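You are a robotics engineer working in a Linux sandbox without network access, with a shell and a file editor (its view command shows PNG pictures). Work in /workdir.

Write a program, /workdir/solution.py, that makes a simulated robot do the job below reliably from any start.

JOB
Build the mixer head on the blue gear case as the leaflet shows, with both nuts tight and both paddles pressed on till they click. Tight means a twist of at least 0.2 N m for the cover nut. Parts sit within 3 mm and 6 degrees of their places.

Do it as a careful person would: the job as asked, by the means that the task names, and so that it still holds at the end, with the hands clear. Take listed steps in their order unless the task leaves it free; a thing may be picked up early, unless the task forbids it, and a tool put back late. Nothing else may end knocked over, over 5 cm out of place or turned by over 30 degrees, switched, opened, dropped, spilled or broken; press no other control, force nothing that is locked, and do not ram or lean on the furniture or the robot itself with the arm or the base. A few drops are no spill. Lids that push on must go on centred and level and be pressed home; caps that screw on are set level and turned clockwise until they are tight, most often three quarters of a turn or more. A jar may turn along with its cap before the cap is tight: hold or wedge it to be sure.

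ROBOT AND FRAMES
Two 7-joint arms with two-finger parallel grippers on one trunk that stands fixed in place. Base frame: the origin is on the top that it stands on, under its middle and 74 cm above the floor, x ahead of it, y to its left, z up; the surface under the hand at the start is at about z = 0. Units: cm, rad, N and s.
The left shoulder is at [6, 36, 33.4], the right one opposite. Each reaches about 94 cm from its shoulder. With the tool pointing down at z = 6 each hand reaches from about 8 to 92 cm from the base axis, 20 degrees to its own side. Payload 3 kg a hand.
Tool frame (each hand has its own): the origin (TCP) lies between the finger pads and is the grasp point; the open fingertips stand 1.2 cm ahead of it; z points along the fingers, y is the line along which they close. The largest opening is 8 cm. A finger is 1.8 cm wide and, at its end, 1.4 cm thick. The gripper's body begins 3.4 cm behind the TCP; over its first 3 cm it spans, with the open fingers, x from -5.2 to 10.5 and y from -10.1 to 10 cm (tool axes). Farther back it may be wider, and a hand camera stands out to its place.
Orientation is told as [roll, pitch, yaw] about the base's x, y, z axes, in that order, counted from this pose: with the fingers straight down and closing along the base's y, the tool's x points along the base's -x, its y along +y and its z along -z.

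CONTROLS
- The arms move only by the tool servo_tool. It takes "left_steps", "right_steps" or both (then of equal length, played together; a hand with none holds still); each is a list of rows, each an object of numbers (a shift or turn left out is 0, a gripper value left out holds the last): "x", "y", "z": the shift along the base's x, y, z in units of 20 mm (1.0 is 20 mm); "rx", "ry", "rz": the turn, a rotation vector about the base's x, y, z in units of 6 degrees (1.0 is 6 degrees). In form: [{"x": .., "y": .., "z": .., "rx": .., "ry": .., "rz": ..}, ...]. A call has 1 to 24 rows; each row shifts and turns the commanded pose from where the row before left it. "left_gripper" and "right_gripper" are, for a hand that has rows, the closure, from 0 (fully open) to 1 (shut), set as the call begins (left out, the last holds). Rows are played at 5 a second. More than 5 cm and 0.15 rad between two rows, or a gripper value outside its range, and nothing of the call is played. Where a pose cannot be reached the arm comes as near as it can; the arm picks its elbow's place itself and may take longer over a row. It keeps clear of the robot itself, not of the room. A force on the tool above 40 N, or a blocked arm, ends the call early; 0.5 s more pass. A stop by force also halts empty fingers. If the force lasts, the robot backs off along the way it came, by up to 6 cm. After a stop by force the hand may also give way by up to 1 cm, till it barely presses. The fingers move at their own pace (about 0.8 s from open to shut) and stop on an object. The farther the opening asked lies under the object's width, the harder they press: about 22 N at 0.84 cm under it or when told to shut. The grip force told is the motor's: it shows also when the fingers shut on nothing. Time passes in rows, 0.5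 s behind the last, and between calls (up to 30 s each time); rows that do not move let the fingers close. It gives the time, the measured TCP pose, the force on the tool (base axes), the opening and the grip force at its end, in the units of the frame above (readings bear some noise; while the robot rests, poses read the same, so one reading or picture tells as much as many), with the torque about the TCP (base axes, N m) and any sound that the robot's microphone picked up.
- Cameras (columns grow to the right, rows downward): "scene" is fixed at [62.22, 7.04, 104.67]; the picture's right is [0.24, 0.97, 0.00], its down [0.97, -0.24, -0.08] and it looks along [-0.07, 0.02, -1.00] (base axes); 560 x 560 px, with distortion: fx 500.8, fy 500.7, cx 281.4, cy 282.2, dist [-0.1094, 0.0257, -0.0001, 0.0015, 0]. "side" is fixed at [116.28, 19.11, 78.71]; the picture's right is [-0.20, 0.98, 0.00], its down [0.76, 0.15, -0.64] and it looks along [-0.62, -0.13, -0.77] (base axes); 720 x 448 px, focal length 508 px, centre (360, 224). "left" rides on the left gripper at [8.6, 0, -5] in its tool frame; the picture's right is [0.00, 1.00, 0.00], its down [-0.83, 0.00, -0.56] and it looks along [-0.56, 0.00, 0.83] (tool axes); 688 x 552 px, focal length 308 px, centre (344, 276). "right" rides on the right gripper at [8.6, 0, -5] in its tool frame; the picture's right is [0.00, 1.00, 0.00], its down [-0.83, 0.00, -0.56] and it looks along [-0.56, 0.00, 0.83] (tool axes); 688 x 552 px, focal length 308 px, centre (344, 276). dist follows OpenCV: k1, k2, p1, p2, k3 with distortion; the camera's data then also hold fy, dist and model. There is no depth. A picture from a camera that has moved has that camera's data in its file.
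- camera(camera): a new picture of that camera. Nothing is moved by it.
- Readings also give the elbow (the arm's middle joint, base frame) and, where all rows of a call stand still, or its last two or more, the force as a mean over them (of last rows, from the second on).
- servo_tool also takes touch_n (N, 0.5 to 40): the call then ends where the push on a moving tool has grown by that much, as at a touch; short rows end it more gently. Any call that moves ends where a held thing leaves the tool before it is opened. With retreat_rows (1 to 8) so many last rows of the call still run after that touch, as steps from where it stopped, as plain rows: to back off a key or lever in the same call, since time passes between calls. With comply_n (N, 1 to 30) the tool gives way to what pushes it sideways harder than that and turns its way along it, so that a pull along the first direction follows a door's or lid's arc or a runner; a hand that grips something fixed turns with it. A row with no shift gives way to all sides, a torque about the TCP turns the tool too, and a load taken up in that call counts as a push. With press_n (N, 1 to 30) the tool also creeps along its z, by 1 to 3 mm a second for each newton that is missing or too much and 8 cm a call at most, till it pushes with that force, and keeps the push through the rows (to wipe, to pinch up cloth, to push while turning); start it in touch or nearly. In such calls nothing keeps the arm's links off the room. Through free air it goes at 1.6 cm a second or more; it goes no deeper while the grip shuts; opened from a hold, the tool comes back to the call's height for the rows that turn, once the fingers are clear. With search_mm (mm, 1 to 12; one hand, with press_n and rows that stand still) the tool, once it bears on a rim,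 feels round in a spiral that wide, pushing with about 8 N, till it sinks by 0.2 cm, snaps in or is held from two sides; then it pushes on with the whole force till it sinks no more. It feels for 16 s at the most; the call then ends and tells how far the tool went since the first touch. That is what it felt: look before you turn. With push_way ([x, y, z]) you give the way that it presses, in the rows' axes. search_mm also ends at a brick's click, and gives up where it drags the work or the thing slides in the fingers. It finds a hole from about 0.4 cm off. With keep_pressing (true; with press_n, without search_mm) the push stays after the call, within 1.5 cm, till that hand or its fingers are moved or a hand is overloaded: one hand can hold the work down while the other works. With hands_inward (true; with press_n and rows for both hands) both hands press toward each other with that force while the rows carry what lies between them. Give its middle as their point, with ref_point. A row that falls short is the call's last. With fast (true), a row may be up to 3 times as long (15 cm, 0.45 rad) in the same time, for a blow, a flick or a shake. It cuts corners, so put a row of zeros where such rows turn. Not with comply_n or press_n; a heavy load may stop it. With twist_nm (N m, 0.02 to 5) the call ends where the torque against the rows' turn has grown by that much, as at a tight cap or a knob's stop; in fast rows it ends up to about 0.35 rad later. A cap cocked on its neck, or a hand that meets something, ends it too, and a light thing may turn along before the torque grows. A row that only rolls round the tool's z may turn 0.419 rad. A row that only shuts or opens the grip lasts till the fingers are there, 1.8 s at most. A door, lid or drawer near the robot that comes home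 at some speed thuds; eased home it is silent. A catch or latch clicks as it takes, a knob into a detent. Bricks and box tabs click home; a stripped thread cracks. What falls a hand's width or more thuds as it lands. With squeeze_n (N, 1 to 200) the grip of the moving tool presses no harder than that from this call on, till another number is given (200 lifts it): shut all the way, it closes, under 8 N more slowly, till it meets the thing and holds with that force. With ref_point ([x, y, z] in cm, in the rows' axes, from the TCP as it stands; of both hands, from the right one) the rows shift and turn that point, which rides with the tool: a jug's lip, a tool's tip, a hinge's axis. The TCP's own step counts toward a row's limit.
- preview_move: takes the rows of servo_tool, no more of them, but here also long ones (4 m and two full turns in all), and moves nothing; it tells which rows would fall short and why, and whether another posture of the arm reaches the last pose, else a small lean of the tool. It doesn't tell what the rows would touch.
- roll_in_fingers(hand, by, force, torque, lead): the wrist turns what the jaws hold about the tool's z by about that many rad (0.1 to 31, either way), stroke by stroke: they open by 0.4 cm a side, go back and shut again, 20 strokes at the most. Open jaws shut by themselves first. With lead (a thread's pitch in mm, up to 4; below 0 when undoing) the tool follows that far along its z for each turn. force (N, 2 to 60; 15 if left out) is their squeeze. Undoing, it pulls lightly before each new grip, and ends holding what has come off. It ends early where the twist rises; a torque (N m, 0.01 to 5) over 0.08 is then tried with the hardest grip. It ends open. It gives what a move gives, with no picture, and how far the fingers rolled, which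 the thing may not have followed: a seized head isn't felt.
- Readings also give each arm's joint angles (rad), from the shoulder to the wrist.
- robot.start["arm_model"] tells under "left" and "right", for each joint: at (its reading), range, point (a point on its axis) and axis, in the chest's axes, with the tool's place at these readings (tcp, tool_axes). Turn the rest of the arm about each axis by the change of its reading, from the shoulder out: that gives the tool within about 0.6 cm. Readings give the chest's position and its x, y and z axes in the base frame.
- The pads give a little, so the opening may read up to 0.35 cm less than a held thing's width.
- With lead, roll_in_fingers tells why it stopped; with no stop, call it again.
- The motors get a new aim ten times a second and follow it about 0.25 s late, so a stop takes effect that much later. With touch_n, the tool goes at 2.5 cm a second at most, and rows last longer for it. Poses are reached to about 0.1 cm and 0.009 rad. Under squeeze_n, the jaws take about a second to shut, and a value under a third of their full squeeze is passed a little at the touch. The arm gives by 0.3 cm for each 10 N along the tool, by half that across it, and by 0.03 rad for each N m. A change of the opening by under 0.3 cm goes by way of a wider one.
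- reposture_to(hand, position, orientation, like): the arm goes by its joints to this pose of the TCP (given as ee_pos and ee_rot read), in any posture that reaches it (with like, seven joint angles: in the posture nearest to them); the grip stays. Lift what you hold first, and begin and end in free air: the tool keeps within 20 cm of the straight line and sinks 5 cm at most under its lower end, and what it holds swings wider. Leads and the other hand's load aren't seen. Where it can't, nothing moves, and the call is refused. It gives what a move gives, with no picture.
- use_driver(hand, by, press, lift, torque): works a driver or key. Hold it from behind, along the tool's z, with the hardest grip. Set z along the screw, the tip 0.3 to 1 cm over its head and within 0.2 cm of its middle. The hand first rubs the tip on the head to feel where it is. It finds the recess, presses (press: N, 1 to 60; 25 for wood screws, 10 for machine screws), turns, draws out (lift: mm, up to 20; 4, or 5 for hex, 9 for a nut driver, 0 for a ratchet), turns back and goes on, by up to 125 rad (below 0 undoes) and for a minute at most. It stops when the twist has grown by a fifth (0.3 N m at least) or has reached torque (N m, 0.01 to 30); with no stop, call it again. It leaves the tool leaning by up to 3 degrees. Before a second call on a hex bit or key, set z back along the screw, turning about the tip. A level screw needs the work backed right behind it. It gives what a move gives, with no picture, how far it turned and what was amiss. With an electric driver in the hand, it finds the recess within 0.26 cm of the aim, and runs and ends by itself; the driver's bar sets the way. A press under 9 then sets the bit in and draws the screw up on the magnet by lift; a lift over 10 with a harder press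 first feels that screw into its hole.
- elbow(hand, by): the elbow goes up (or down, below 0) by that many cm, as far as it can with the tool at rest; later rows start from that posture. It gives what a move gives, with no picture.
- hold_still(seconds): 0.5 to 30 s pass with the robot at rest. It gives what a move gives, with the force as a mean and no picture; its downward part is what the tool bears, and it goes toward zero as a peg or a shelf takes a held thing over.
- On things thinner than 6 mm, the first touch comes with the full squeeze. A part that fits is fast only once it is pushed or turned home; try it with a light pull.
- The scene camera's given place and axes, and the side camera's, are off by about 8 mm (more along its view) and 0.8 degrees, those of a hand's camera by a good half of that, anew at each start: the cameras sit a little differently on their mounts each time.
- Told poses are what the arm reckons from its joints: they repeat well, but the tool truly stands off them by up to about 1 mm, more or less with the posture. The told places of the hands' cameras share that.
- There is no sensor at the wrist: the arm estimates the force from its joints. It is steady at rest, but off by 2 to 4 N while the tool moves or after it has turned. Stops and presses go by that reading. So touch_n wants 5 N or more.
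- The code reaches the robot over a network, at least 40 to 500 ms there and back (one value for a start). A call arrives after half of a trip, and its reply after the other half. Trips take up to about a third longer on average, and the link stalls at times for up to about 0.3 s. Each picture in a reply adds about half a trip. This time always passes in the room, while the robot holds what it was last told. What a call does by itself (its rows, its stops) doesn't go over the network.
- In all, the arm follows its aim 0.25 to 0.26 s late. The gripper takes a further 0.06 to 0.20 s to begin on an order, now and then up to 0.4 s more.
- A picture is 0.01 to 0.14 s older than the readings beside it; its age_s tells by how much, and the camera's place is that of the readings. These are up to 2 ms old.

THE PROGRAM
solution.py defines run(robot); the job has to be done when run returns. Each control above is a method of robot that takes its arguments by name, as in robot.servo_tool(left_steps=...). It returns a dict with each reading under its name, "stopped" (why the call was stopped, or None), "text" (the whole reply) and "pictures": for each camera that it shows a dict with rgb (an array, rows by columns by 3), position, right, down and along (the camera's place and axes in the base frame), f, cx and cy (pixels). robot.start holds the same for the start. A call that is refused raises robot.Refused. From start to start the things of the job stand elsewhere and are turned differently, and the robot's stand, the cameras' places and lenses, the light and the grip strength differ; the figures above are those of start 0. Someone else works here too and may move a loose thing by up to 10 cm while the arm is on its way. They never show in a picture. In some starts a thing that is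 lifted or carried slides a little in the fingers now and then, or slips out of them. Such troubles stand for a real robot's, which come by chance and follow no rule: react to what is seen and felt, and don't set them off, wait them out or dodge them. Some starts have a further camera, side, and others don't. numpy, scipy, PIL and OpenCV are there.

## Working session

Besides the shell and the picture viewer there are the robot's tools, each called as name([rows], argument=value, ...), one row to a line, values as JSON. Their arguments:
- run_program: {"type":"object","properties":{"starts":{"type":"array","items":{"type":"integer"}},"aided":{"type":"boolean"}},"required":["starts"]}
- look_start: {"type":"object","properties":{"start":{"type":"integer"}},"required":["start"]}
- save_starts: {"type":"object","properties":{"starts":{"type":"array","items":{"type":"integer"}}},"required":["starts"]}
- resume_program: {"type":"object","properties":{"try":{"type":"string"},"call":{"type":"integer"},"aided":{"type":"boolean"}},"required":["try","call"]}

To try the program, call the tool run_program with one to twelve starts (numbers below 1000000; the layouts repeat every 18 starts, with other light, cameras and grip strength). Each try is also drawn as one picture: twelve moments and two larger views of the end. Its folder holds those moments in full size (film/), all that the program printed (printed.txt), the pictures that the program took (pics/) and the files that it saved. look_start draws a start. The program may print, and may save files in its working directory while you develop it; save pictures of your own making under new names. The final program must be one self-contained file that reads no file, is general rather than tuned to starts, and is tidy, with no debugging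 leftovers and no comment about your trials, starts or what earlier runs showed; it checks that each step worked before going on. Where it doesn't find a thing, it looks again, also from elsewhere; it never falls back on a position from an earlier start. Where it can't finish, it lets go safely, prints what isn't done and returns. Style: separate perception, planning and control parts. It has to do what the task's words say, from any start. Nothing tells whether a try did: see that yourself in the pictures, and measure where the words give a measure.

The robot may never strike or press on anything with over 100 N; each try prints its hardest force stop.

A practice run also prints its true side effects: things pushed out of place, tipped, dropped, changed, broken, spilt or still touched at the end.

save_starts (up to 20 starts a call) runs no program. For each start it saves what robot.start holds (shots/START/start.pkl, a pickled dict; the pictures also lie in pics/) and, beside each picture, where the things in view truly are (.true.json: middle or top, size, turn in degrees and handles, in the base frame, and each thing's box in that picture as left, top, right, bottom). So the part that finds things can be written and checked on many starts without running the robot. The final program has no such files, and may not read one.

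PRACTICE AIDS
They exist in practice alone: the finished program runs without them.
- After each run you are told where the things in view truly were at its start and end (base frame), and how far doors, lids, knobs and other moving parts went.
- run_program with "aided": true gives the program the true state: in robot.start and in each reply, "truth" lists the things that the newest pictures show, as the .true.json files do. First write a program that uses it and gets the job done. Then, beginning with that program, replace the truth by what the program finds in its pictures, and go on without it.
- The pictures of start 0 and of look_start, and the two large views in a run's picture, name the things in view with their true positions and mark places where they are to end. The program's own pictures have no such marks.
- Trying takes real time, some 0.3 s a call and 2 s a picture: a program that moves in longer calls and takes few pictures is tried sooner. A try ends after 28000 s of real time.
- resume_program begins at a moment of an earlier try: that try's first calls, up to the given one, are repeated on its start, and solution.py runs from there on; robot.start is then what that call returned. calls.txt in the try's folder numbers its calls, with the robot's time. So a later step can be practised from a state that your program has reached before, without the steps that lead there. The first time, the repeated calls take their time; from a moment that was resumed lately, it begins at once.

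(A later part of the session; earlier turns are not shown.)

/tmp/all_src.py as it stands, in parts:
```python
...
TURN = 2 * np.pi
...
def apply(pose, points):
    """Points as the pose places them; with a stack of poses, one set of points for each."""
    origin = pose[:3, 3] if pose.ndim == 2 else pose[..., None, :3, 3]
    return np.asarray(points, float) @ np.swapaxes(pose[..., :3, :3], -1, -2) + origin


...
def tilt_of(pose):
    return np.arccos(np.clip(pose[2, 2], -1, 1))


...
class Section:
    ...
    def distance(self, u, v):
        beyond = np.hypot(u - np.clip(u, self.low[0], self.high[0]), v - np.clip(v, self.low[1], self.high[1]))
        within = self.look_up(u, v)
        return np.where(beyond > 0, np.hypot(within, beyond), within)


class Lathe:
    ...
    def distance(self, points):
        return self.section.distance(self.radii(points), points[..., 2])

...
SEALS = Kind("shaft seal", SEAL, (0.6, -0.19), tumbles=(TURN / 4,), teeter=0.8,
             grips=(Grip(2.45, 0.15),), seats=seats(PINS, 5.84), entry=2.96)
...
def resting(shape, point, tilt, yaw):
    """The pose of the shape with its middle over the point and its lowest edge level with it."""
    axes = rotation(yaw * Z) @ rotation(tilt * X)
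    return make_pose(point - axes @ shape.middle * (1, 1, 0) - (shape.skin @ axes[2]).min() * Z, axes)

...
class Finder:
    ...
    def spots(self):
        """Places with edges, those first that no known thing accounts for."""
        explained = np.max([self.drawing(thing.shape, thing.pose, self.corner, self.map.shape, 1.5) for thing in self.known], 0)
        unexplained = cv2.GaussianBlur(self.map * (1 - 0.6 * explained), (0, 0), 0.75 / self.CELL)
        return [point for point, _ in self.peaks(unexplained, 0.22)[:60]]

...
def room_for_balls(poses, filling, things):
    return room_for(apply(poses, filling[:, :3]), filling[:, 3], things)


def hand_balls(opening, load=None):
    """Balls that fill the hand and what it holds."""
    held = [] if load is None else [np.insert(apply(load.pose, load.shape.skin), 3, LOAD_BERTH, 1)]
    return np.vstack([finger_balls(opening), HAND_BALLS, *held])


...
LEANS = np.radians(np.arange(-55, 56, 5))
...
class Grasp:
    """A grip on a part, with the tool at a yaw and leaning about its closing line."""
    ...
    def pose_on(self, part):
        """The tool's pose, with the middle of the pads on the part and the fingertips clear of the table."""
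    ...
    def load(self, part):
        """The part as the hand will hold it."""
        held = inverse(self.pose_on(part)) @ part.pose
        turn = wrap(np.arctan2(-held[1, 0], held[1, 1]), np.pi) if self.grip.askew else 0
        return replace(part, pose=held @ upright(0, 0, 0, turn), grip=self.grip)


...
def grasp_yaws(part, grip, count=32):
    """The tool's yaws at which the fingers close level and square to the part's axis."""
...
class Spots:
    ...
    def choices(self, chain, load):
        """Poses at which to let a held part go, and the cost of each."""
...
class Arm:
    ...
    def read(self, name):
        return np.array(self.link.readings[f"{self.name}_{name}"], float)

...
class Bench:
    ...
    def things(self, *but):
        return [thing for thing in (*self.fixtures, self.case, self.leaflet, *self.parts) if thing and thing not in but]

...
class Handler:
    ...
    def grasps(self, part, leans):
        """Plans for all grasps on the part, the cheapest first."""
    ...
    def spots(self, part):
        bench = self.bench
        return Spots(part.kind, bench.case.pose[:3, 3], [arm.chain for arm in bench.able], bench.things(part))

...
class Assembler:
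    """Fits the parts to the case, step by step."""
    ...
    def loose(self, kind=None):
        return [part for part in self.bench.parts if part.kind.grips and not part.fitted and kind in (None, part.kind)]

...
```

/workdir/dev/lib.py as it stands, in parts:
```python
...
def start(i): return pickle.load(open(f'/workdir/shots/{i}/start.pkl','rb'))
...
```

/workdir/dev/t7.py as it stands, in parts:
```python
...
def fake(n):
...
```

```bash
cd /workdir && cat src/80_bench.py src/85_handling.py
```

```text
# ======================================================================================================================
# The job
# ======================================================================================================================

class Bench:
    """The arms and what is known of the things round them. One arm works at a time; the other waits at its side."""

    def __init__(self, robot):
        self.link = Link(robot)
        self.arms = [Arm(self.link, name) for name in ("left", "right")]
        self.working = None
        self.fixtures = [Thing(TRUNK, make_pose(), 0.2)]
        self.fixtures += [Thing(ARM_STAND, upright(*arm.chain.shoulder[:2]), 0.2) for arm in self.arms]
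        self.case = self.leaflet = None
        self.parts = []

    @property
    def able(self):
        return [arm for arm in self.arms if arm.mount is not None]

    def things(self, *but):
        return [thing for thing in (*self.fixtures, self.case, self.leaflet, *self.parts) if thing and thing not in but]

    @staticmethod
    def waiting_place(arm, swing=0.6):
        bearing = swing * arm.chain.side
        return np.r_[arm.chain.shoulder + 42 * heading(bearing) + 9 * Z, 0, 0, bearing + arm.chain.middle_yaw]

    def use(self, arm):
        """Sends the other arm aside, or both if none is given."""
        if self.working not in (arm, None):
            self.working.travel(self.waiting_place(self.working), self.things())
            self.working.reposture()
        self.working = arm

    def overview(self, camera):
        """A picture from a fixed camera, with the arms blanked out."""
        view = self.link.view(camera)
        for arm in self.arms:
            view.cover(arm.chain.link_centres(arm.read("joint angles")), arm.chain.balls[:, 3] + 2)
            view.cover(apply(arm.pose, HAND_BALLS[:, :3]), HAND_BALLS[:, 3] + 3)
        return view

    def find_landmarks(self):
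        """Lifts the arms out of the picture and finds the case and the leaflet roughly."""
        cameras = [camera for camera in ("scene", "side") if camera in self.link.robot.start["pictures"]]
        for swing, camera in itertools.product((0.6, 1.0), cameras):
            for arm in self.arms:
                aside = self.waiting_place(arm, swing)
                arm.follow([np.r_[arm.place[:2], aside[2], arm.place[3:]], aside], opening=FULL_OPENING)
            view = self.overview(camera)
            middle = find_blue(view)
            leaflet = None if middle is None else find_leaflet(view, middle)
            if leaflet is not None:
                self.case, self.leaflet = Thing(PLATED_CASE, make_pose(middle), 3), Thing(LEAFLET, leaflet, 4)
                return view
        raise Setback("the gear case and the leaflet weren't found")

    def measure_case(self, arm):
        """Circles the case, to learn where it stands and how the hand's camera sits. Gives the pictures."""
        self.use(arm)
        middle, views = apply(self.case.pose, CASE.middle), []
        for distance, turn, angle in ((27, 0, 0.45), (16, -2.3, 0.5), (14, -0.8, 0.55), (20, 0.8, 0.3), (15, 2.3, 0.55)):
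            yaw = arm.chain.bearing(middle) + arm.chain.middle_yaw + turn
            places = np.array([viewing_place(middle, distance + more, yaw, angle) for more in (0, 2, 4, 8)])
            for place in places[awkwardness(arm.chain, places, hand_balls(FULL_OPENING), self.things()) < 0.3][:1]:
                arm.travel(place, self.things(), opening=FULL_OPENING)
                views.append(arm.look())
                found = find_case(middle, views[-1]) if self.case.berth else None
                if found is not None:
                    self.case = Thing(PLATED_CASE, upright(*found[:2, 3], 0, yaw_of(found)))
                    middle = apply(self.case.pose, CASE.middle)
        if self.case.berth or len(views) < 3:
            raise Setback(f"the {arm.name} camera got no good look at the gear case")
        mount, case = calibrate(views, self.case.pose, [0.6, 0.6, 0.9, 0.01, 0.01, 0.01], [2, 2, 0.05])
        for view in views:
            view.pose = view.told @ mount
        note("calibrated", arm.name, len(views), mount[:3, 3], case[:2, 3], round(support(CASE, case, views), 2))
        if support(CASE, case, views) < 0.45:
            raise Setback(f"the {arm.name} camera's pictures of the gear case don't agree")
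        arm.mount, self.case.pose = mount, case
        return views

    def look_at_case(self, arm, *newcomers):
        """A picture of the hand's camera, set true by the case and the fitted parts, and how far off it was."""
        view = arm.look()
        fitted = [Thing(CASE, self.case.pose), *[part for part in self.parts if part.fitted and part not in newcomers]]
        off = displacement(fitted, view, [*newcomers, *[part for part in self.parts if not part.fitted]])
        view.pose, view.tool = moved(view.pose, -off), moved(view.tool, -off)
        return view, off

    def work_area(self, spacing):
        """Points of the table top round the case."""
        points = grid(np.arange(-52, 52, spacing), np.arange(-34, 34, spacing), [0.5])
        points = points @ self.leaflet.pose[:3, :3].T + self.case.pose[:3, 3]
        free = np.all([thing.distance(points) > 0.5 for thing in (*self.fixtures, self.leaflet)], 0)
        return points[free & (points[:, 0] > -4) & (points[:, 0] < 102)]

    def survey(self, arm, points, views, most):
        """Takes pictures until each point is in two of them, as far as this arm gets. Gives the new ones."""
        self.use(arm)
        screens, new = [*self.fixtures, self.case, self.leaflet], []
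        wanted = np.full(len(points), 2) - sum(in_good_view(view.tool, points, screens) for view in views)
        for place in plan_survey(arm.chain, arm.place, points, wanted, screens, most):
            with suppress(Setback):
                arm.travel(place, self.things(), opening=FULL_OPENING)
                new.append(arm.look())
        return new

    def place_leaflet(self, overview):
        """Finds the leaflet more closely, now that the case shows how the fixed camera truly sits."""
        mount, _ = calibrate([overview], self.case.pose, [0.8, 0.8, 1.5] + [0.014] * 3, [0] * 3)
        overview.pose = overview.told @ mount
        leaflet = find_leaflet(overview, self.case.pose[:3, 3])
        if leaflet is not None:
            self.leaflet = Thing(LEAFLET, leaflet, 1.5)

    def get_to_know(self):
        """Finds the case, the leaflet and the parts. An arm whose camera can't be set true takes no further part."""
        overview, views = self.find_landmarks(), []
        for arm in sorted(self.arms, key=lambda arm: -self.leaflet.distance(arm.chain.shoulder)):
            with suppress(Setback):
                views += self.measure_case(arm)
                if self.able == [arm]:
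                    self.place_leaflet(overview)
                points = self.work_area(4)
                nearer = np.argmin([norm(points - other.chain.shoulder) for other in self.arms], 0)
                views += self.survey(arm, points[nearer == self.arms.index(arm)], views, 8)
        if not self.able:
            raise Setback("neither hand's camera got a good look at the gear case")
        self.parts = Finder(views, self.work_area(2), self.things()).find([PADDLE_HOLDER, *self.missing()])
        note("found", len(self.parts), "missing", [kind.name for kind in self.missing()])

    def missing(self):
        """The kinds of the parts whose places aren't known, once for each such part."""
        known = [part.kind for part in self.parts] + [arm.load.kind for arm in self.arms if arm.load]
        return [kind for kind in STEPS for _ in kind.seats[known.count(kind):]]

    def search_for_missing(self, near=None, radius=14):
        """Looks round a point, or else all over the bench, for the parts whose places aren't known."""
        points, views = self.work_area(2), []
        points[norm(points[:, :2] - self.case.pose[:2, 3]) < 6.5, 2] = levels_near(self.case.middle, self.things()).min()
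        points = points if near is None else points[norm(points[:, :2] - near[:2]) < radius]
        for arm in sorted(self.able, key=lambda arm: arm is not self.working):
            if self.missing() and len(points):
                views += self.survey(arm, points[::3], views, 8)
                self.parts += Finder(views, points, self.things()).find(self.missing())
        note("searched", near, "missing", [kind.name for kind in self.missing()], self.parts[-1].middle, round(tilt_of(self.parts[-1].pose), 2))


@dataclass
class Plan:
    """Which arm takes a part how, and whether it goes to its seat or first to a better spot of the table."""
    arm: Arm
    part: Part
    grasp: Grasp
    cost: float
    to_seat: bool = True


def cheapest(plans):
    return min([plan for plan in plans if plan and np.isfinite(plan.cost)], key=lambda plan: plan.cost, default=None)


class Handler:
    """Picks parts up and sets them down."""
    LOOKOUT = 10.5      # a height of the tool at which the fingers pass over any loose part

    def __init__(self, bench):
        self.bench = bench
        self.refused = []

    def grasps(self, part, leans):
        """Plans for all grasps on the part, the cheapest first."""
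        plans = []
        for arm in self.bench.able:
            for grasp in possible_grasps(arm.chain, part, self.bench.things(part), leans):
                place = arm.chain.place_of(grasp.pose_on(part))
                failed = sum(6 * np.exp(-effort(place - other) / 6) + 3 * np.exp(-norm((place - other)[:2]) / 6)
                             for by, other in self.refused if by is arm)
                plans.append(Plan(arm, part, grasp, grasp.cost + failed + 0.7 * (arm is not self.bench.working)))
        return sorted(plans, key=lambda plan: plan.cost)

    def plan_to_seat(self, part, seat):
        """The best way to take a part straight to its seat with an upright tool, or None."""
        plans = [plan for plan in self.grasps(part, [0.0]) if plan.grasp.grip.for_fitting and plan.cost < 6] if stands(part) else []
        for plan in plans:
            plan.cost += seat_choices(plan.arm.chain, plan.grasp.load(part), seat, self.bench.things(part))[1].min()
        return cheapest(plans)

    def spots(self, part):
        bench = self.bench
        return Spots(part.kind, bench.case.pose[:3, 3], [arm.chain for arm in bench.able], bench.things(part))

    def plan_to_table(self, part):
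        """The best way to stand a part up on a free spot, or to come nearer to that, or None."""
        spots, best, tried = self.spots(part), None, set()
        for plan in self.grasps(part, LEANS):
            load = plan.grasp.load(part)
            key = plan.arm.name, load.grip, round(np.arctan2(load.pose[0, 2], -load.pose[2, 2]) / 0.05)
            if key not in tried and plan.cost < (best.cost if best else np.inf):
                tried.add(key)
                cost = plan.cost + spots.choices(plan.arm.chain, load)[1].min()
                best = cheapest([best, replace(plan, cost=cost, to_seat=False)])
        return best

    def confirm(self, part, views, radius):
        """Corrects the part's pose from new pictures. If it has gone, looks for it."""
        pose, score = locate(part, views, self.bench.things(part), radius)
        note("seen", part.kind.name, pose[:3, 3], "moved", difference(part.pose, pose)[0], "score", round(score, 2))
        if score < 0.35:
            self.bench.parts.remove(part)
            self.bench.search_for_missing(part.middle)
            raise Setback(f"the {part.kind.name} isn't where it was")
        part.pose = pose

    def aim_at(self, plan):
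        """The place of the planned grasp on the part as it is now seen."""
        yaws = np.array(grasp_yaws(plan.part, plan.grasp.grip))
        if not len(yaws):
            raise Setback(f"the {plan.part.kind.name} doesn't lie as it seemed to")
        plan.grasp.yaw = yaws[np.abs(wrap(yaws - plan.grasp.yaw)).argmin()]
        return plan.arm.chain.place_of(plan.grasp.pose_on(plan.part))

    def approach(self, plan):
        """Brings the open fingers over the part, looking at it on the way down."""
        bench, arm, part = self.bench, plan.arm, plan.part
        bench.use(arm)
        place = self.aim_at(plan)
        rise = stand_off(part, tool_pose(place))
        rises = np.linspace(rise, max(rise + 2.5, self.LOOKOUT - place[2]), 6)
        costs = awkwardness(arm.chain, raised(place, rises), hand_balls(plan.grasp.opening), bench.things())
        lookout = rises[max(0, np.cumprod(costs < costs[0] + 1.5).sum() - 1)]
        try:
            arm.travel(raised(place, lookout), bench.things(), [place], plan.grasp.opening)
        except Setback:
            self.refused.append((arm, place))
            raise
        views = [arm.look()]
        self.confirm(part, views, 1.2)
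        arm.follow([raised(self.aim_at(plan), rise)], 2.5)
        views.append(arm.look())
        self.confirm(part, views if tilt_of(part.pose) > 0.04 else views[-1:], 0.3)

    def take(self, plan):
        """Grips the part and lifts it off what it rests on."""
        bench, arm, part, grip = self.bench, plan.arm, plan.part, plan.grasp.grip
        self.approach(plan)
        above, place = arm.place, self.aim_at(plan)
        arm.play(arm.eased([above, raised(place, above[2] - place[2] - 0.6), place], 0.45), touch_n=11)
        if arm.pose[2, 3] > place[2] + 0.25:
            self.refused.append((arm, place))
            arm.follow([above])
            raise Setback(f"the fingers met something over the {part.kind.name}")
        arm.set_fingers(0)
        note("grip", arm.opening, arm.read("grip_force"), "off", difference(tool_pose(place), arm.pose))
        if not grip.width - 0.4 < arm.opening < grip.width + 0.25:
            self.refused.append((arm, place))
            arm.set_fingers(max(plan.grasp.opening, arm.opening + RELEASE_PLAY))
            arm.follow([above])
            raise Setback(f"the fingers didn't close on the {part.kind.name} as they should")
        bench.parts.remove(part)
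        arm.load = plan.grasp.load(part)
        arm.load.pose[::2, 3] = (inverse(arm.pose) @ part.pose)[::2, 3]
        before = arm.load.pose
        arm.load.pose, score = pose_in_hand(arm.load, arm.look(), bench.things())
        note("held", before[:3, 3], difference(before, arm.load.pose)[0], round(score, 2))
        self.lift(arm)

    @staticmethod
    def lift(arm):
        """Raises the held part off the table, or off the peg that it may be on."""
        on_table = (arm.pose @ arm.load.pose)[2, 3] < 0.5
        arm.follow([raised(arm.place, 1.4 if on_table else arm.load.kind.entry + 1)], 0.7)

    def has_slid(self, arm, view):
        """Corrects the pose of the part in the fingers from a picture. Tells whether it has slid."""
        load = arm.load
        if not arm.holds:
            raise Setback(f"the {load.kind.name} has slipped out of the fingers")
        steady, steady_support = pose_in_hand(load, view, self.bench.parts)
        slid, slid_support = pose_after_slide(load, view)
        pixels = [view.project(apply(view.tool @ pose, load.shape.skin)) for pose in (steady, slid)]
        gain = slid_support - steady_support
        has_slid = steady_support < 0.3 or gain > (0.05 if norm(pixels[0] - pixels[1]).mean() > 3.5 else 0.15)
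        note("hold", difference(load.pose, steady)[0], round(steady_support, 2), *difference(steady, slid), round(slid_support, 2), "px %.1f" % norm(pixels[0] - pixels[1]).mean())
        load.pose = slid if has_slid else steady
        return has_slid

    def bring(self, arm, poses, costs, height):
        """Carries the held part to `height` over the best of the poses that there is a way to. Gives that pose."""
        things, failure = self.bench.things(), Setback(f"there is no room to put the {arm.load.kind.name} down")
        places = arm.chain.place_of(poses @ inverse(arm.load.pose))
        costs = costs + effort(places - arm.place) / 60
        for _ in range(4):
            if np.isinf(costs.min()):
                break
            place, heights = places[costs.argmin()], height + np.arange(0, 9, 0.4)
            filling = hand_balls(arm.opening, arm.load)
            room = room_for_balls(tool_pose(raised(place, heights)), filling[filling[:, 3] < 1], things).min(1)
            try:
                arm.travel(raised(place, heights[np.argmax(np.minimum.accumulate(room[::-1])[::-1] > 1)]), things, [place])
            except NoWay as no_way:
                failure, costs = no_way, np.where(effort(places - place) < 6, np.inf, costs)
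                continue
            return poses[costs.argmin()]
        raise failure

    def release(self, arm, play):
        """Opens the fingers and lifts them off. Gives the part, at the pose at which it was let go."""
        part = replace(arm.load, pose=arm.pose @ arm.load.pose)
        arm.play([moved(arm.aim, (arm.pose[2, 3] - arm.aim[2, 3]) * Z)])
        arm.set_fingers(arm.opening + play)
        arm.load = None
        self.bench.parts.append(part)
        arm.follow([raised(arm.place, stand_off(part, arm.pose) + 0.5)], 1.2)
        return part

    def set_down(self, arm):
        """Puts the held part on a free spot of the table, upright if that can be done."""
        load, spots = arm.load, self.spots(arm.load)
        for _ in range(3):
            spot = self.bring(arm, *spots.choices(arm.chain, load), 1.4)
            tool = spot @ inverse(load.pose)
            if not self.has_slid(arm, arm.look()):
                break
        arm.feel((tool[2, 3] - 0.1 - arm.aim[2, 3]) * Z, 7, 0.15)
        self.release(arm, PLAY).pose = at_rest(load.kind, spot)

    def free_hand(self, arm):
        """After a setback, sets down what the hand still holds, or looks for what it has lost."""
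        for _ in range(2):
            if arm.holds:
                with suppress(Setback):
                    self.lift(arm)
                    self.set_down(arm)
        if arm.holds:
            with suppress(Setback):
                arm.feel(-(arm.pose @ arm.load.pose)[2, 3] * Z, 11)
                self.release(arm, RELEASE_PLAY)
        if arm.load:
            near, arm.load = (arm.pose @ arm.load.pose)[:3, 3], None
            arm.set_fingers(arm.opening + RELEASE_PLAY)
            arm.follow([raised(arm.place, 5)])
            self.bench.search_for_missing(near)
```

```bash
cd /workdir && cat src/90_assembly.py; cat dev/lib.py dev/hook.py dev/t7.py dev/t8.py; cat mk.sh
```

```text
class NutTurner:
    """Screws a nut down with the fingers, stroke by stroke. It begins with the fingers shut on the nut."""
    TIGHT = 0.2
    MOST_STROKES = 40

    def __init__(self, bench, arm, nut, seat):
        self.bench, self.arm, self.nut, self.seat = bench, arm, nut, seat
        self.gap = nut.kind.short
        self.height = arm.place[2] - self.gap

    def free_turn(self, swing):
        arm = self.arm
        return free_swing(arm.chain, arm.read("joint angles"), arm.place, swing, HAND_BALLS, self.bench.things(self.nut))

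    def turn(self, angle, sink, pace, **options):
        """Turns clockwise. Tells whether the twist stopped it."""
        shares = np.linspace(0, 1, int(angle / pace) + 2)[1:]
        return self.arm.play([moved(self.arm.aim, -sink * share * Z, -angle * share * Z) for share in shares], **options)

    def grip_anew(self):
        """Lets go, turns back, looks how far down the nut is and grips it again."""
        arm, nut = self.arm, self.nut
        arm.set_fingers(nut.grip.width + RELEASE_PLAY)
        turn = self.free_turn(NUT_SWING)
        back = np.r_[self.seat[:2, 3], self.height + self.gap, 0, 0, arm.place[5] + turn]
        arm.play(tool_pose(np.linspace(arm.place, back, int(abs(turn) / 0.4) + 2)[1:]), fast=True)
        pose, score = on_seat(nut.kind, self.seat, [arm.look()], self.bench.things(nut))
        note("nut", round(self.gap, 3), "seen", (pose - self.seat)[:3, 3] * 10, round(score, 2), "lag", difference(arm.aim, arm.pose)[0], "turn %.1f" % turn)
        self.gap = pose[2, 3] - self.seat[2, 3]
        arm.set_fingers(0)
        if not arm.holds:
            raise Setback("the nut has come off its stud")

    def run_down(self):
        """Turns the nut till it sinks no more."""
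        turned_idly, lowest = 0.0, self.gap
        for _ in range(self.MOST_STROKES):
            angle = max(0.0, -self.free_turn(-NUT_SWING))
            bite = 0.12 * (self.gap > self.nut.kind.short - 0.1)
            self.turn(angle, np.clip(self.gap, 0, PITCH * angle / TURN) + bite, 0.3 if self.gap > 0.15 else 0.2)
            self.gap = max(0, self.gap - PITCH * angle / TURN)
            self.grip_anew()
            turned_idly = 0.0 if self.gap < lowest - 0.05 else turned_idly + angle
            lowest = lowest if turned_idly else self.gap
            if turned_idly > 4 and self.gap < 0.15:
                return
            if turned_idly > 14:
                break
        raise Setback("the nut doesn't go down its thread")

    def tighten(self):
        """Turns on with the fingers sliding, the longer the weaker their grip, and tries the nut's twist."""
        to_slide = max(3.0, 25 * min(1.5, 20 / self.arm.read("grip_force")) ** 2.5)
        for _ in range(self.MOST_STROKES):
            angle = max(0.0, -self.free_turn(-NUT_SWING))
            if to_slide > 0:
                self.turn(angle, 0, 0.2)
            elif self.turn(angle, 0, 0.05, twist_nm=self.TIGHT):
                return
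            to_slide -= angle
            self.grip_anew()
        raise Setback("the nut doesn't get tight")


class Assembler:
    """Fits the parts to the case, step by step."""
    ATTEMPTS = 14
    HOME = 0.12         # a part is taken to be down when it seems to be no farther than this over its seat
    NEARLY = 0.25       # and when it goes no farther, this will do

    def __init__(self, bench):
        self.bench, self.handler = bench, Handler(bench)

    def loose(self, kind=None):
        return [part for part in self.bench.parts if part.kind.grips and not part.fitted and kind in (None, part.kind)]

    def plan(self, kind, seat):
        """The next move toward filling a seat: a part to the seat, or a part out of the way or to a better spot."""
        bench, handler = self.bench, self.handler
        if kind in bench.missing():
            bench.search_for_missing()
        parts = sorted(self.loose(kind), key=lambda part: norm(part.middle - seat[:3, 3]))
        strays = [part for part in self.loose() if lies_on_case(part, bench.case)]
        burdens = [other for other in self.loose() if any(other is not part and rests_on(other, part) for part in parts)]
        parts = strays or burdens or parts
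        plan = cheapest([handler.plan_to_seat(part, seat) for part in parts if part.kind is kind and len(strays) < 2])
        for part in parts:
            plan = plan or handler.plan_to_table(part)
        if plan is None:
            bench.parts = [part for part in bench.parts if part not in parts]
            raise Setback(f"no {kind.name} was found that a hand can take")
        return plan

    def line_up(self, arm, seat):
        """Holds the part just over its seat, by a picture that shows both. Gives the seat as this arm reckons it."""
        load = arm.load
        view, off = self.bench.look_at_case(arm, replace(load, pose=arm.pose @ load.pose))
        if self.handler.has_slid(arm, view):
            raise Setback(f"the {load.kind.name} has slid in the fingers")
        note("case", off, "lag", difference(arm.aim, arm.pose)[0])
        seat = moved(seat, off * (1, 1, 0))
        hover = arm.chain.place_of(moved(seat, (load.kind.entry + 0.35) * Z) @ inverse(load.pose))
        arm.follow([raised(hover, max(0, arm.place[2] - hover[2] - 0.3)), hover], 1)
        return seat

    @staticmethod
    def gap(arm, seat):
        return (arm.pose @ arm.load.pose)[2, 3] - seat[2, 3] - arm.load.kind.short

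    def lower(self, arm, seat, force=7):
        """Lowers the part till it meets something."""
        arm.feel(-max(0.1, self.gap(arm, seat) + 0.15 + arm.aim[2, 3] - arm.pose[2, 3]) * Z, force, 0.15)
        note("lower", round(self.gap(arm, seat), 2), ((arm.pose @ arm.load.pose) - seat)[:2, 3], arm.read("contact_force"))

    def work_in(self, arm, seat, radii=(0.1, 0.2, 0.3)):
        """Lowers the part, and wriggles it where it sticks, ever wider. Tells whether it got all the way down."""
        self.lower(arm, seat)
        radii = list(radii)
        while radii and self.gap(arm, seat) > self.HOME:
            before = self.gap(arm, seat)
            arm.wriggle(radii[0], 0.05, 0.3 + arm.aim[2, 3] - arm.pose[2, 3])
            self.lower(arm, seat, 6)
            if self.gap(arm, seat) > before - 0.15:
                radii = radii[1:] if before > self.NEARLY else []
        return self.gap(arm, seat) < self.NEARLY

    def key_on(self, arm, seat):
        """Turns the sun gear tooth by tooth till its hidden square hole meets the shaft."""
        way = -np.sign(arm.chain.swing(arm.place))
        for radius, tooth in itertools.product((0.1, 0.2), range(4)):
            hover = moved(seat, (arm.load.kind.entry + 0.2) * Z, way * tooth * TOOTH * Z) @ inverse(arm.load.pose)
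            arm.follow([raised(arm.place, hover[2, 3] - arm.place[2]), arm.chain.place_of(hover)], 1)
            if self.work_in(arm, seat, [radius]):
                return True
        return False

    def press_on(self, arm, seat):
        """Presses a paddle down, ever harder, till it clicks."""
        sounds = self.bench.link.sounds
        sounds.clear()
        if not self.work_in(arm, seat) and self.gap(arm, seat) > 0.8:
            return False
        for _ in range(4):
            if any(word in sound for sound in sounds for word in ("snap", "click")):
                return True
            arm.feel(-0.2 * Z, 8, 0.1)
        return False

    def screw_on(self, arm, seat):
        if not self.work_in(arm, seat):
            return False
        turner = NutTurner(self.bench, arm, arm.load, seat)
        turner.run_down()
        turner.tighten()
        return True

    def tap_down(self, arm, part):
        """Presses the highest point of a cocked ring down with the shut fingers."""
        way = np.arctan2(-part.pose[1, 2], -part.pose[0, 2])
        point = part.pose[:3, 3] + part.grip.offset * heading(way) + (part.shape.height + FINGER_TIP + 1.5) * Z
        places = arm.chain.place_of(tool_pose([np.r_[point, 0, 0, way + turn] for turn in (0, np.pi)]))
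        place = places[awkwardness(arm.chain, places, hand_balls(0), self.bench.things()).argmin()]
        arm.travel(place, self.bench.things(), [raised(place, -2)], opening=0)
        arm.feel(-2.6 * Z, 11, 0.15)
        arm.follow([raised(place, 1.5)], 1.2)

    def inspect(self, arm, part, seat):
        """Looks at a part that was let go on its seat, from more sides if in doubt. Gives how far it stands proud."""
        bench, views = self.bench, []
        for swing in (None, -1.6, 1.6):
            if swing is not None:
                yaw = arm.chain.bearing(part.middle) + arm.chain.middle_yaw + swing
                with suppress(NoWay):
                    arm.travel(viewing_place(part.middle, 20, yaw, 0.6), bench.things(), opening=FULL_OPENING)
            views.append(bench.look_at_case(arm, part)[0])
            part.pose, score = on_seat(part.kind, seat, views, bench.things(part))
            proud = apply(part.pose, part.shape.skin)[:, 2].max() - seat[2, 3] - part.shape.height
            note("inspect", part.kind.name, *difference(seat, part.pose), "proud %.2f" % proud, round(score, 2))
            if score > 0.4 and proud < self.NEARLY:
                break
        if score < 0.35:
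            bench.parts.remove(part)
            bench.search_for_missing(part.middle)
            raise Setback(f"the {part.kind.name} isn't on its seat")
        return proud

    def fit(self, arm, seat):
        """Puts the held part on its seat, lets go, and checks by eye that it is there."""
        bench, kind = self.bench, arm.load.kind
        seat = self.handler.bring(arm, *seat_choices(arm.chain, arm.load, seat, bench.things()), kind.entry + 1)
        put_on = {SUN_GEAR: self.key_on, NUTS: self.screw_on, PADDLES: self.press_on}.get(kind, self.work_in)
        if not put_on(arm, self.line_up(arm, seat)):
            raise Setback(f"the {kind.name} doesn't go on")
        part = self.handler.release(arm, RELEASE_PLAY)
        taps = 3 * (kind is SEALING_RING)
        while self.inspect(arm, part, seat) > self.NEARLY:
            if not taps:
                raise Setback(f"the {kind.name} isn't all the way down")
            self.tap_down(arm, part)
            taps -= 1
        part.pose, part.fitted = upright(*seat[:3, 3], yaw_of(part.pose)), True
        note("FITTED", kind.name)

    def fill(self, kind, place):
        """Gets a part of that kind fitted at that place on the case."""
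        seat = self.bench.case.pose @ place
        last = Setback(f"a {kind.name} was moved again and again without getting to its seat")
        for _ in range(self.ATTEMPTS):
            plan = None
            try:
                plan = self.plan(kind, seat)
                note("PLAN", plan.part.kind.name, plan.part.middle, plan.arm.name, "yaw %.2f lean %.2f cost %.1f" % (plan.grasp.yaw, plan.grasp.lean, plan.cost), 'seat' if plan.to_seat else round(tilt_of(plan.part.pose), 2))
                self.handler.take(plan)
                if plan.to_seat:
                    self.fit(plan.arm, seat)
                    return
                self.handler.set_down(plan.arm)
            except Setback as setback:
                note("SETBACK", setback)
                last = setback
                if plan:
                    self.handler.free_hand(plan.arm)
        raise last


def lies_on_case(part, case):
    skin = apply(inverse(case.pose) @ part.pose, part.shape.skin)
    return np.any((norm(skin[:, :2]) < 7) & (skin[:, 2] > 3))


def rests_on(part, other):
    """Whether some of the part lies closely over the other."""
    return other.distance(apply(part.pose, part.shape.skin) - 0.6 * Z).min() < -0.1


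def run(robot):
    bench = Bench(robot)
    note(bench)
    to_do = [(kind, place) for kind in STEPS for place in kind.seats]
    try:
        bench.get_to_know()
        assembler = Assembler(bench)
        while to_do:
            assembler.fill(*to_do[0])
            del to_do[0]
        print("The mixer head is built.")
    except Setback as setback:
        print(f"Gave up: {setback}. Not fitted: {', '.join(kind.name for kind, _ in to_do)}.")
    with suppress(Setback):
        bench.use(None)
import sys,glob,pickle,time,os; sys.path.insert(0,'/workdir')
_src=''.join(open(f).read() for f in sorted(glob.glob('/workdir/src/*.py')))
open('/tmp/all_src.py','w').write(_src)
exec(compile(_src,'/tmp/all_src.py','exec'))
from truth import truth
np.set_printoptions(suppress=True,precision=2,linewidth=200)
def start(i): return pickle.load(open(f'/workdir/shots/{i}/start.pkl','rb'))
def tiles(ims,cols):
    ims=list(ims)
    h=max(i.shape[0] for i in ims); w=max(i.shape[1] for i in ims)
    ims=[cv2.copyMakeBorder(i,0,h-i.shape[0],0,w-i.shape[1],cv2.BORDER_CONSTANT) for i in ims]
    while len(ims)%cols: ims.append(ims[0]*0)
    return np.vstack([np.hstack(ims[i:i+cols]) for i in range(0,len(ims),cols)])
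def draw(v,items,s=4,pad=12,screens=(),rot=True,full=False):
    os_=[v.outline(sh,inverse(v.pose)@T,2.5,screens) for sh,T in items]
    px=np.vstack([o.pixels for o in os_]+[np.zeros((0,2))])
    if not len(px) and not full: return np.zeros((8,8,3),np.uint8)
    if full: lo=np.zeros(2,int); hi=v.size
    else: lo=np.maximum(px.min(0).astype(int)-pad,0); hi=np.minimum(px.max(0).astype(int)+pad,v.size)
    im=v.rgb[lo[1]:hi[1],lo[0]:hi[0],::-1]
    im=(255*(im/255.)**.7).astype(np.uint8)
    if s>20: s=s/max(im.shape)
    im=cv2.resize(im,None,fx=s,fy=s,interpolation=cv2.INTER_CUBIC if s>1 else cv2.INTER_AREA)
    for p in px:
        q=((p-lo+.5)*s-.5).round().astype(int); im[q[1]:q[1]+1+(s>2),q[0]:q[0]+1+(s>2)]=(0,0,255)
    return im[::-1,::-1].copy() if rot else im
def fitdims(make,d0,items,reaches=(6,4,3,2,2,1.5,1.5,1.5),sig=.3,doubts=[0]*6,screens=()):
    """items: list of (pose, views); each pose gets its own correction"""
    d=np.array(d0,float); d0=d.copy(); poses=[p for p,_ in items]; n=len(d)
    for reach in reaches:
        A=[];b=[];w=[]
        sh=make(d); alts=[make(d+1e-6*e) for e in np.eye(n)]
        for k,(_,views) in enumerate(items):
          pose=poses[k]
          for v in views:
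            C=inverse(v.pose)@pose; eye=inverse(C)[:3,3]; sp=.0913
            P,Tn=sh.edges(eye,sp); px=v.to_pixels(apply(C,P)); ok=~sh.hides(P,eye)&v.sees(apply(pose,P),screens)
            nn=unit(v.to_pixels(apply(C,P+.01*Tn))-px)[:,::-1]*(1,-1)
            off,cl=v.nearest_edges(Outline(P[ok],Tn[ok],px[ok],nn[ok]),reach)
            J=np.zeros((ok.sum(),n+6*len(items)))
            try:
                for j,a in enumerate(alts): J[:,j]=np.sum((v.to_pixels(apply(C,a.edges(eye,sp)[0]))-px)*nn,1)[ok]/1e-6
            except ValueError: continue
            for j,e in enumerate(np.eye(6)): J[:,n+6*k+j]=np.sum((v.project(apply(moved(pose,e[:3]*1e-6,e[3:]*1e-6),P))-px)*nn,1)[ok]/1e-6
            A.append(J);b.append(off);w.append(cl)
        A=np.vstack(A);b=np.concatenate(b);cl=np.concatenate(w); st=np.zeros(A.shape[1])
        s=np.r_[np.ones(n)*sig,np.tile(np.maximum(doubts,1e-7),len(items))]
        for sc in (.6,.4,.3,.3):
            w=.2*cl**2/(1+((b-A@st)/(sc*reach))**2)**2
            st=np.linalg.solve((A.T*w)@A+np.diag(s**-2.),(A.T*w)@b-np.r_[(d-d0)/sig**2,np.zeros(6*len(items))])
        d+=st[:n]; poses=[moved(p,st[n+6*k:][:3],st[n+6*k+3:][:3]) for k,p in enumerate(poses)]
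    print('dims',d.round(3).tolist(),'support',np.array([support(make(d),p,v,screens) for p,(_,v) in zip(poses,items)]))
    return d,poses
def toolof(rd,h): return make_pose(rd[h+'_ee_pos'],Rotation.from_euler('xyz',rd[h+'_ee_rot']).as_matrix()@TOOL_DOWN)
def loadlog(run):
    fs=glob.glob(f'/workdir/runs/{run}/log.seq')
    if fs:
        f=open(fs[0],'rb'); st=pickle.load(f); log=[]
        while True:
            try: log.append(pickle.load(f))
            except Exception: break
        return dict(start=st,log=log,**{k:log[-1]['state'][k] for k in ('mounts','shifts','case','leaflet')})
    return pickle.load(open(glob.glob(f'/workdir/runs/{run}/log.pkl')[0],'rb'))
def viewof(L,e):
    (c,p),=e['pictures'].items(); v=View({**p,'rgb':cv2.imdecode(p['rgb'],1)}); v.cam=c; v.rd=e['readings']; v.where=e['where']; v.truth=e['truth']
    v.told=moved(v.told,L.get('shifts',{}).get(c,np.zeros(3)))
    v.pose=v.told@L.get('mounts',{}).get(c,np.eye(4))
    if c in('left','right'):
        v.tool=toolof(v.rd,c); v.screens=[Thing(fingers(round(v.rd[c+'_gripper_width'],1)),v.tool)]
    return v
def surveyed(s):
    L=loadlog(f'00[89]_start{s}' if isinstance(s,int) else s); V=[viewof(L,e) for e in L['log'] if e['pictures'] and 'get_to_know' in e['where']]
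    fx=[Thing(TRUNK,make_pose(),.2),Thing(ARM_STAND,upright(6,36),.2),Thing(ARM_STAND,upright(6,-36),.2),Thing(PLATED_CASE,L['case']),Thing(LEAFLET,L['leaflet'],1.5)]
    return L,V,fx
class Replay:
    """plays a log back, whatever is asked"""
    class Refused(Exception): pass
    def __init__(self,L,stop=10**9): self.start=L['start']; self.log=L['log']; self.i=0; self.stop=min(stop,len(self.log))
    def __getattr__(self,name):
        def call(**k):
            if self.i>=self.stop: raise StopIteration
            e=self.log[self.i]; self.i+=1; assert e['control']==name,(self.i,name,e['control'])
            return {**e['readings'],'pictures':{c:{**p,'rgb':cv2.imdecode(p['rgb'],1)} for c,p in e['pictures'].items()}}
        return call
KN={k.name:k for k in (*STEPS,PADDLE_HOLDER)}
def partof(name,pose,fitted=False): return Part(KN[name].shape,pose,kind=KN[name],fitted=fitted)
def true_pose(t):
    k=KN[t['name']]; return upright(*t['centre'][:2],(sum(t['foot_top_z'])+t['centre'][2])/3-k.shape.height/2,np.radians(t['yaw']))
def nearest_truth(e,part):
    c=[t for t in e['truth'] or [] if t['name']==part.kind.name]
    return min(c,key=lambda t:norm(np.array(t['centre'])-part.middle)) if c else None
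def note(*a):
    if not isinstance(a[0],Bench): print(*a)
def bench_at(L,n):
    """the bench as it was after call n (state as logged with call n+1)"""
    class R:
        class Refused(Exception): pass
        start=L['start']
        def camera(self,camera): return self.start
        def preview_move(self,**k): return {'text':''}
    b=Bench(R()); s=L['log'][min(n,len(L['log'])-1)]['state']; b.link.readings.update(L['log'][n-1]['readings'])
    b.case=Thing(PLATED_CASE,s['case']); b.leaflet=Thing(LEAFLET,s['leaflet'],1.5); b.parts=[partof(*p) for p in s['parts']]
    for a in b.arms:
        a.mount=s['mounts'].get(a.name); a.camera_shift=s['shifts'][a.name]; a.aim=a.pose
        if s['loads'][a.name]: a.load=partof(*s['loads'][a.name]); a.load.grip=min(a.load.kind.grips,key=lambda g:abs(g.width-a.opening))
    return b


# ---- development hook
import pickle, time, traceback, resource
np.set_printoptions(suppress=True, precision=2, linewidth=200)
LOG = []
OUT = open('log.seq', 'wb')
_call = Link.call
def state_of(b):
    return dict(case=b.case and b.case.pose.copy(), parts=[(p.kind.name, p.pose.copy(), p.fitted) for p in b.parts],
                loads={a.name: a.load and (a.load.kind.name, a.load.pose.copy()) for a in b.arms},
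                aims={a.name: a.aim for a in b.arms}, mounts={a.name: a.mount for a in b.able},
                shifts={a.name: a.camera_shift for a in b.arms}, leaflet=b.leaflet and b.leaflet.pose)
def _logged(self, control, **k):
    t = time.time()
    o = _call(self, control, **k)
    r = {a: b for a, b in self.readings.items() if a not in ('pictures', 'arm_model', 'truth')}
    pics = {c: {**p, 'rgb': cv2.imencode('.png', p['rgb'])[1]} for c, p in (o.get('pictures') or {}).items()}
    LOG.append((r['clock'], time.time() - t))
    pickle.dump(dict(control=control, args=k, readings=r, pictures=pics, truth=o.get('truth'),
                     where=[f.name for f in traceback.extract_stack()[-12:-1]], state=state_of(BENCH[0]) if BENCH else None), OUT)
    OUT.flush()
    if control == 'preview_move' and 'every row' not in o['text']: print('   #%d PREVIEW' % len(LOG), o['text'][18:100])
    lines = [l[:150] for l in o['text'].split('\n') if 'heard' in l or 'out of reach' in l or 'leant' in l]
    stop = o.get('stopped') or ''
    if stop and 'as much as was asked' not in stop and 'amount asked' not in stop or lines:
        print('   #%d' % len(LOG), 'STOP', stop[:110], lines)
    return o
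Link.call = _logged
_run = run
def run(robot):
    t = time.time()
    pickle.dump(dict(robot.start), OUT)
    try: _run(robot)
    except Exception: print('CRASH', traceback.format_exc()[-1500:])
    print('calls', len(LOG), 'clock', LOG[-1][0], 'real %.0f' % (time.time() - t), 'in calls %.0f' % sum(l[1] for l in LOG), 'cpu %.0f' % time.process_time(), 'MB', resource.getrusage(0).ru_maxrss // 1000)
    print(' ' * 3000 + '.')
BENCH = []
def note(*a):
    if isinstance(a[0], Bench): BENCH.append(a[0]); return
    print('#%d %.0fs' % (len(LOG), LOG[-1][0]), *a, flush=True)
exec(open('/workdir/dev/lib.py').read())
# offline planning check on true layouts
class R:
    class Refused(Exception): pass
    def camera(self,camera): return self.start
def note(*a): pass
KN={k.name:k for k in (*STEPS,PADDLE_HOLDER)}
def fake(n):
    r=R(); r.start=start(n); b=Bench(r); b.arms[0].mount=b.arms[1].mount=np.eye(4); T=truth(n)
    L=[t for t in T if t['name']=='leaflet'][0]; b.leaflet=Thing(LEAFLET,upright(*L['centre'][:2],0,np.radians(L['yaw'])),1.5)
    if os.path.exists(f'/tmp/found{n}.pkl') and n<10:
        b.case=Thing(PLATED_CASE,loadlog(f'00[89]_start{n}')['case']); b.parts=[Part(KN[k].shape,p,kind=KN[k]) for k,p in pickle.load(open(f'/tmp/found{n}.pkl','rb'))]
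        for p in b.parts: p.pose=settled(p,b.things(p))
    else:
        v=View(r.start['pictures']['scene']); c=find_blue(v); c[:2]-=find_leaflet(v,c)[:2,3]-L['centre'][:2]; c[1]=2*np.sign(L['centre'][1]); b.case=Thing(PLATED_CASE,upright(*c))
    for t in T:
        k=KN.get(t['name'])
        if k and (k in b.missing() or n>=10): b.parts.append(Part(k.shape,resting(k.shape,np.r_[t['centre'][:2],0],np.radians(t['tilt']),np.radians(t['yaw'])),kind=k))
    return b
if __name__=='__main__':
  for n in map(int,sys.argv[1:]):
    b=fake(n); A=Assembler(b); o=[]; t=time.time()
    for k in STEPS:
        for pl in k.seats:
            seat=b.case.pose@pl
            for i in range(3):
                keep=list(b.parts)
                try: p=A.plan(k,seat)
                except Setback as e: p=None; b.parts=keep
                if p is None: o.append(f'**FAIL {k.name} {A.loose(k)[0].middle.round()}'); q=A.loose(k)[0]; q.pose=seat; q.fitted=True; break
                b.working=p.arm
                if p.to_seat: o.append(f'{p.arm.name[0]}{p.cost:.1f}'); p.part.pose=seat; p.part.fitted=True; break
                P,c=A.handler.spots(p.part).choices(p.arm.chain,p.grasp.load(p.part)); P=P[c.argmin()]
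                o.append(f'[{p.part.kind.name.split()[-1]} {p.part.middle[:2].round()} {p.arm.name[0]} lean {np.degrees(p.grasp.lean):.0f} c{p.cost:.1f} tilt {tilt_of(P):.2f} to {P[:2,3].round()}]'); p.part.pose=at_rest(p.part.kind,P)
    print(n,'%.0fs'%(time.time()-t),*o,flush=True)
__name__='x'
exec(open('/workdir/dev/t7.py').read())
# tumbled parts, planned to upright
dice=np.random.default_rng(int(sys.argv[1]))
for k in STEPS:
  for tilt in k.tumbles:
    b=fake(int(sys.argv[1])); A=Assembler(b); p=A.loose(k)[0]; p.pose=resting(k.shape,p.middle*(1,1,0),tilt,dice.uniform(0,6.3)); o=[]; t=time.time()
    for i in range(5):
        pl=A.handler.plan_to_table(p)
        if pl is None: o.append('**NONE %s'%p.middle.round()); break
        P,c=A.handler.spots(p).choices(pl.arm.chain,pl.grasp.load(p)); P=P[c.argmin()]
        o.append(f'[{p.middle[:2].round()} {pl.arm.name[0]} w{pl.grasp.grip.width} lean {np.degrees(pl.grasp.lean):.0f} c{pl.grasp.cost:.1f}/{pl.cost:.1f} tilt {tilt_of(P):.2f}]'); p.pose=at_rest(k,P)
        if stands(p): o.append('seat %s'%(A.handler.plan_to_seat(p,b.case.pose@k.seats[0]) is not None)); break
    print(k.name,round(tilt,2),'%.0fs'%(time.time()-t),*o,flush=True)
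#!/bin/bash
cd /workdir && cat src/*.py "$@" dev/hook.py > solution.py && python3 -m py_compile solution.py && wc -l solution.py
```

```bash
cd /workdir && cat dev/ed.py dev/sum.sh dev/show.sh; cat > /tmp/d1.py <<'E'
__name__='x'
exec(open('/workdir/dev/t7.py').read())
b=fake(0); A=Assembler(b); k=SEALS; p=A.loose(k)[0]
print(b.arms[0].chain.limits, start(0)['arm_model']['left']['range'])
for yaw in (0.3,1.5,2.8):
    p.pose=resting(k.shape,p.middle*(1,1,0),TURN/4,yaw)
    g=A.handler.grasps(p,LEANS); print(len(g),[(x.arm.name[0],round(np.degrees(x.grasp.lean)),round(x.cost,1)) for x in g[:8]])
    gr=Grasp(k.grips[0],grasp_yaws(p,k.grips[0])[0],0.7); P=gr.pose_on(p); f=hand_balls(2.45+1.2)
    print(P[:3,3],p.middle,(p.distance(apply(P,f[:,:3]))-f[:,3]).min(), room_for_balls(P,f,[]).min())
    if g:
        S=A.handler.spots(p)
        for x in g[:40:4]:
            Ps,c=S.choices(x.arm.chain,x.grasp.load(p)); print(round(np.degrees(x.grasp.lean)),c.min(),tilt_of(Ps[c.argmin()]))
E
python3 /tmp/d1.py
```

```text
def sub(f,a,b,n=1):
    import glob
    f=glob.glob(f'/workdir/src/{f}*.py')[0]; s=open(f).read(); assert s.count(a)==n,(f,a,s.count(a)); open(f,'w').write(s.replace(a,b))
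def between(f,a,b,new):
    import glob
    f=glob.glob(f'/workdir/src/{f}*.py')[0]; s=open(f).read(); i=s.index(a); j=s.index(b,i+1) if b else len(s); open(f,'w').write(s[:i]+new+s[j:])
#!/bin/bash
cd /workdir; for d in runs/$1_start*; do echo "== $d $(grep -c PREVIEW $d/printed.txt) previews"; grep -E "SETBACK|STOP.*(limit|left the|block|reach)|searched|found|PLAN.*[0-9]$|CRASH|Gave|built|^calls|Error" $d/printed.txt | sed 's/; the commanded.*//; s/(the readings.*//' | cut -c1-170; done
#!/bin/bash
awk -v a=$2 -v b=$3 '{n=$1; sub(/#/,"",n); if(n+0>=a && n+0<=b) print}' /workdir/runs/$1/printed.txt | sed 's/; the commanded.*//; s/array//g' | cut -c1-170; echo
[[-2.86 -1.73 -2.86  0.1  -2.86  0.15 -3.65]
 [ 2.86  1.73  2.86  3.04  2.86  3.12  2.08]] [[-2.86234, 2.86234], [-1.72788, 1.72788], [-2.86234, 2.86234], [0.10472, 3.03687], [-2.86234, 2.86234], [-0.57596, 3.12414], [-3.64774, 2.07694]]
0 []
[ 54.3  -18.42   1.67] [ 54.11 -17.8    1.25] 0.5699999570846558 0.2809600717208781
0 []
[ 54.75 -17.84   1.67] [ 54.11 -17.8    1.25] 0.5699999570846558 0.2809600717208781
8 [('r', 25, np.float64(3.8)), ('r', 20, np.float64(3.9)), ('l', 25, np.float64(4.5)), ('l', 20, np.float64(4.6)), ('l', 5, np.float64(5.4)), ('r', 30, np.float64(5.9)), ('l', 30, np.float64(6.6)), ('r', 5, np.float64(9.0))]
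[ 54.32 -17.19   1.67] [ 54.11 -17.8    1.25] 0.5699999570846558 0.28096007172087833
25 9.505406779696186 0.75
5 10.987970546681321 0.75
```

```bash
cd /workdir && cat > /tmp/d1.py <<'E'
__name__='x'
exec(open('/workdir/dev/t7.py').read())
b=fake(0); A=Assembler(b); k=SEALS; p=A.loose(k)[0]
for q in b.things(p): print(getattr(getattr(q,'kind',None),'name',''),q.middle, q.distance(p.middle))
for yaw in (0.3,1.5):
    p.pose=resting(k.shape,p.middle*(1,1,0),TURN/4,yaw)
    for y in grasp_yaws(p,k.grips[0]):
      for lean in (-.7,0,.7):
        gr=Grasp(k.grips[0],y,lean); P=gr.pose_on(p); f=hand_balls(2.45+.6)
        print(round(y,2),lean,np.array([room_for_balls(P,f,[t]).min() for t in b.things(p)]))
E
python3 /tmp/d1.py
```

```text
 [-3.  0. 35.] 48.7820665146239
 [ 3.76 36.   20.5 ] 60.32688379642237
 [  3.76 -36.    20.5 ] 39.67437985081864
 [59.11 -1.94  3.4 ] 7.458615933953221
 [ 63.6 -31.6  13.3] 3.3353870614180723
paddle holder [19.67 -4.39  1.2 ] 32.89164203957405
sealing ring [80.83  3.1   0.4 ] 26.361190026328966
gear cover [39.94 -3.12  1.12] 10.518494187941208
planet gear [81.28 17.4   2.75] 40.679459847444996
planet gear [77.24 25.89  2.75] 45.5911697783977
sun gear [56.64 16.81  1.85] 31.22305837718696
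shaft seal [36.11  8.53  0.45] 29.65582005918086
mixing paddle [24.58 13.75  3.61] 41.09421572802344
mixing paddle [25.65 -2.19  3.61] 29.460908182540418
bronze bush [67.77 17.68  0.76] 35.962803113487084
bronze bush [63.02 18.41  0.76] 35.234121705746844
cover nut [ 31.5  -17.53   0.9 ] 20.46832438147178
cover nut [54.2   7.62  0.9 ] 23.270413978028337
-4.41 -0.7 [-1.43 -1.43 -1.43 -1.43 -6.59 -1.43 -1.43 -1.43 -1.43 -1.43 -1.43 -1.43 -1.43 -1.43 -1.43 -1.43 -1.43 -1.43]
-4.41 0 [ 0.55  0.55  0.55  0.55 -4.1   0.55  0.55  0.55  0.55  0.55  0.55  0.55  0.55  0.55  0.55  0.55  0.55  0.55]
-4.41 0.7 [ 0.28  0.28  0.28  0.28 -0.12  0.28  0.28  0.28  0.28  0.28  0.28  0.28  0.28  0.28  0.28  0.28  0.28  0.28]
-1.27 -0.7 [-1.43 -1.43 -1.43 -2.05 -1.43 -1.43 -1.43 -1.43 -1.43 -1.43 -1.43 -1.43 -1.43 -1.43 -1.43 -1.43 -1.43 -1.43]
-1.27 0 [ 0.55  0.55  0.55  0.55 -0.07  0.55  0.55  0.55  0.55  0.55  0.55  0.55  0.55  0.55  0.55  0.55  0.55  0.55]
-1.27 0.7 [ 0.28  0.28  0.28  0.28 -6.46  0.28  0.28  0.28  0.28  0.28  0.28  0.28  0.28  0.28  0.28  0.28  0.28  0.28]
-3.21 -0.7 [-1.43 -1.43 -1.43 -1.43 -5.03 -1.43 -1.43 -1.43 -1.43 -1.43 -1.43 -1.43 -1.43 -1.43 -1.43 -1.43 -1.43 -1.43]
-3.21 0 [ 0.55  0.55  0.55  0.55 -3.89  0.55  0.55  0.55  0.55  0.55  0.55  0.55  0.55  0.55  0.55  0.55  0.55  0.55]
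-3.21 0.7 [ 0.28  0.28  0.28  0.28 -4.54  0.28  0.28  0.28  0.28  0.28  0.28  0.28  0.28  0.28  0.28  0.28  0.28  0.28]
-0.07 -0.7 [-1.43 -1.43 -1.43 -1.43 -4.54 -1.43 -1.43 -1.43 -1.43 -1.43 -1.43 -1.43 -1.43 -1.43 -1.43 -1.43 -1.43 -1.43]
-0.07 0 [ 0.55  0.55  0.55  0.55 -3.89  0.55  0.55  0.55  0.55  0.55  0.55  0.55  0.55  0.55  0.55  0.55  0.55  0.55]
-0.07 0.7 [ 0.28  0.28  0.28 -0.56 -5.03  0.28  0.28  0.28  0.28  0.28  0.28  0.28  0.28  0.28  0.28  0.28  0.28  0.28]
```

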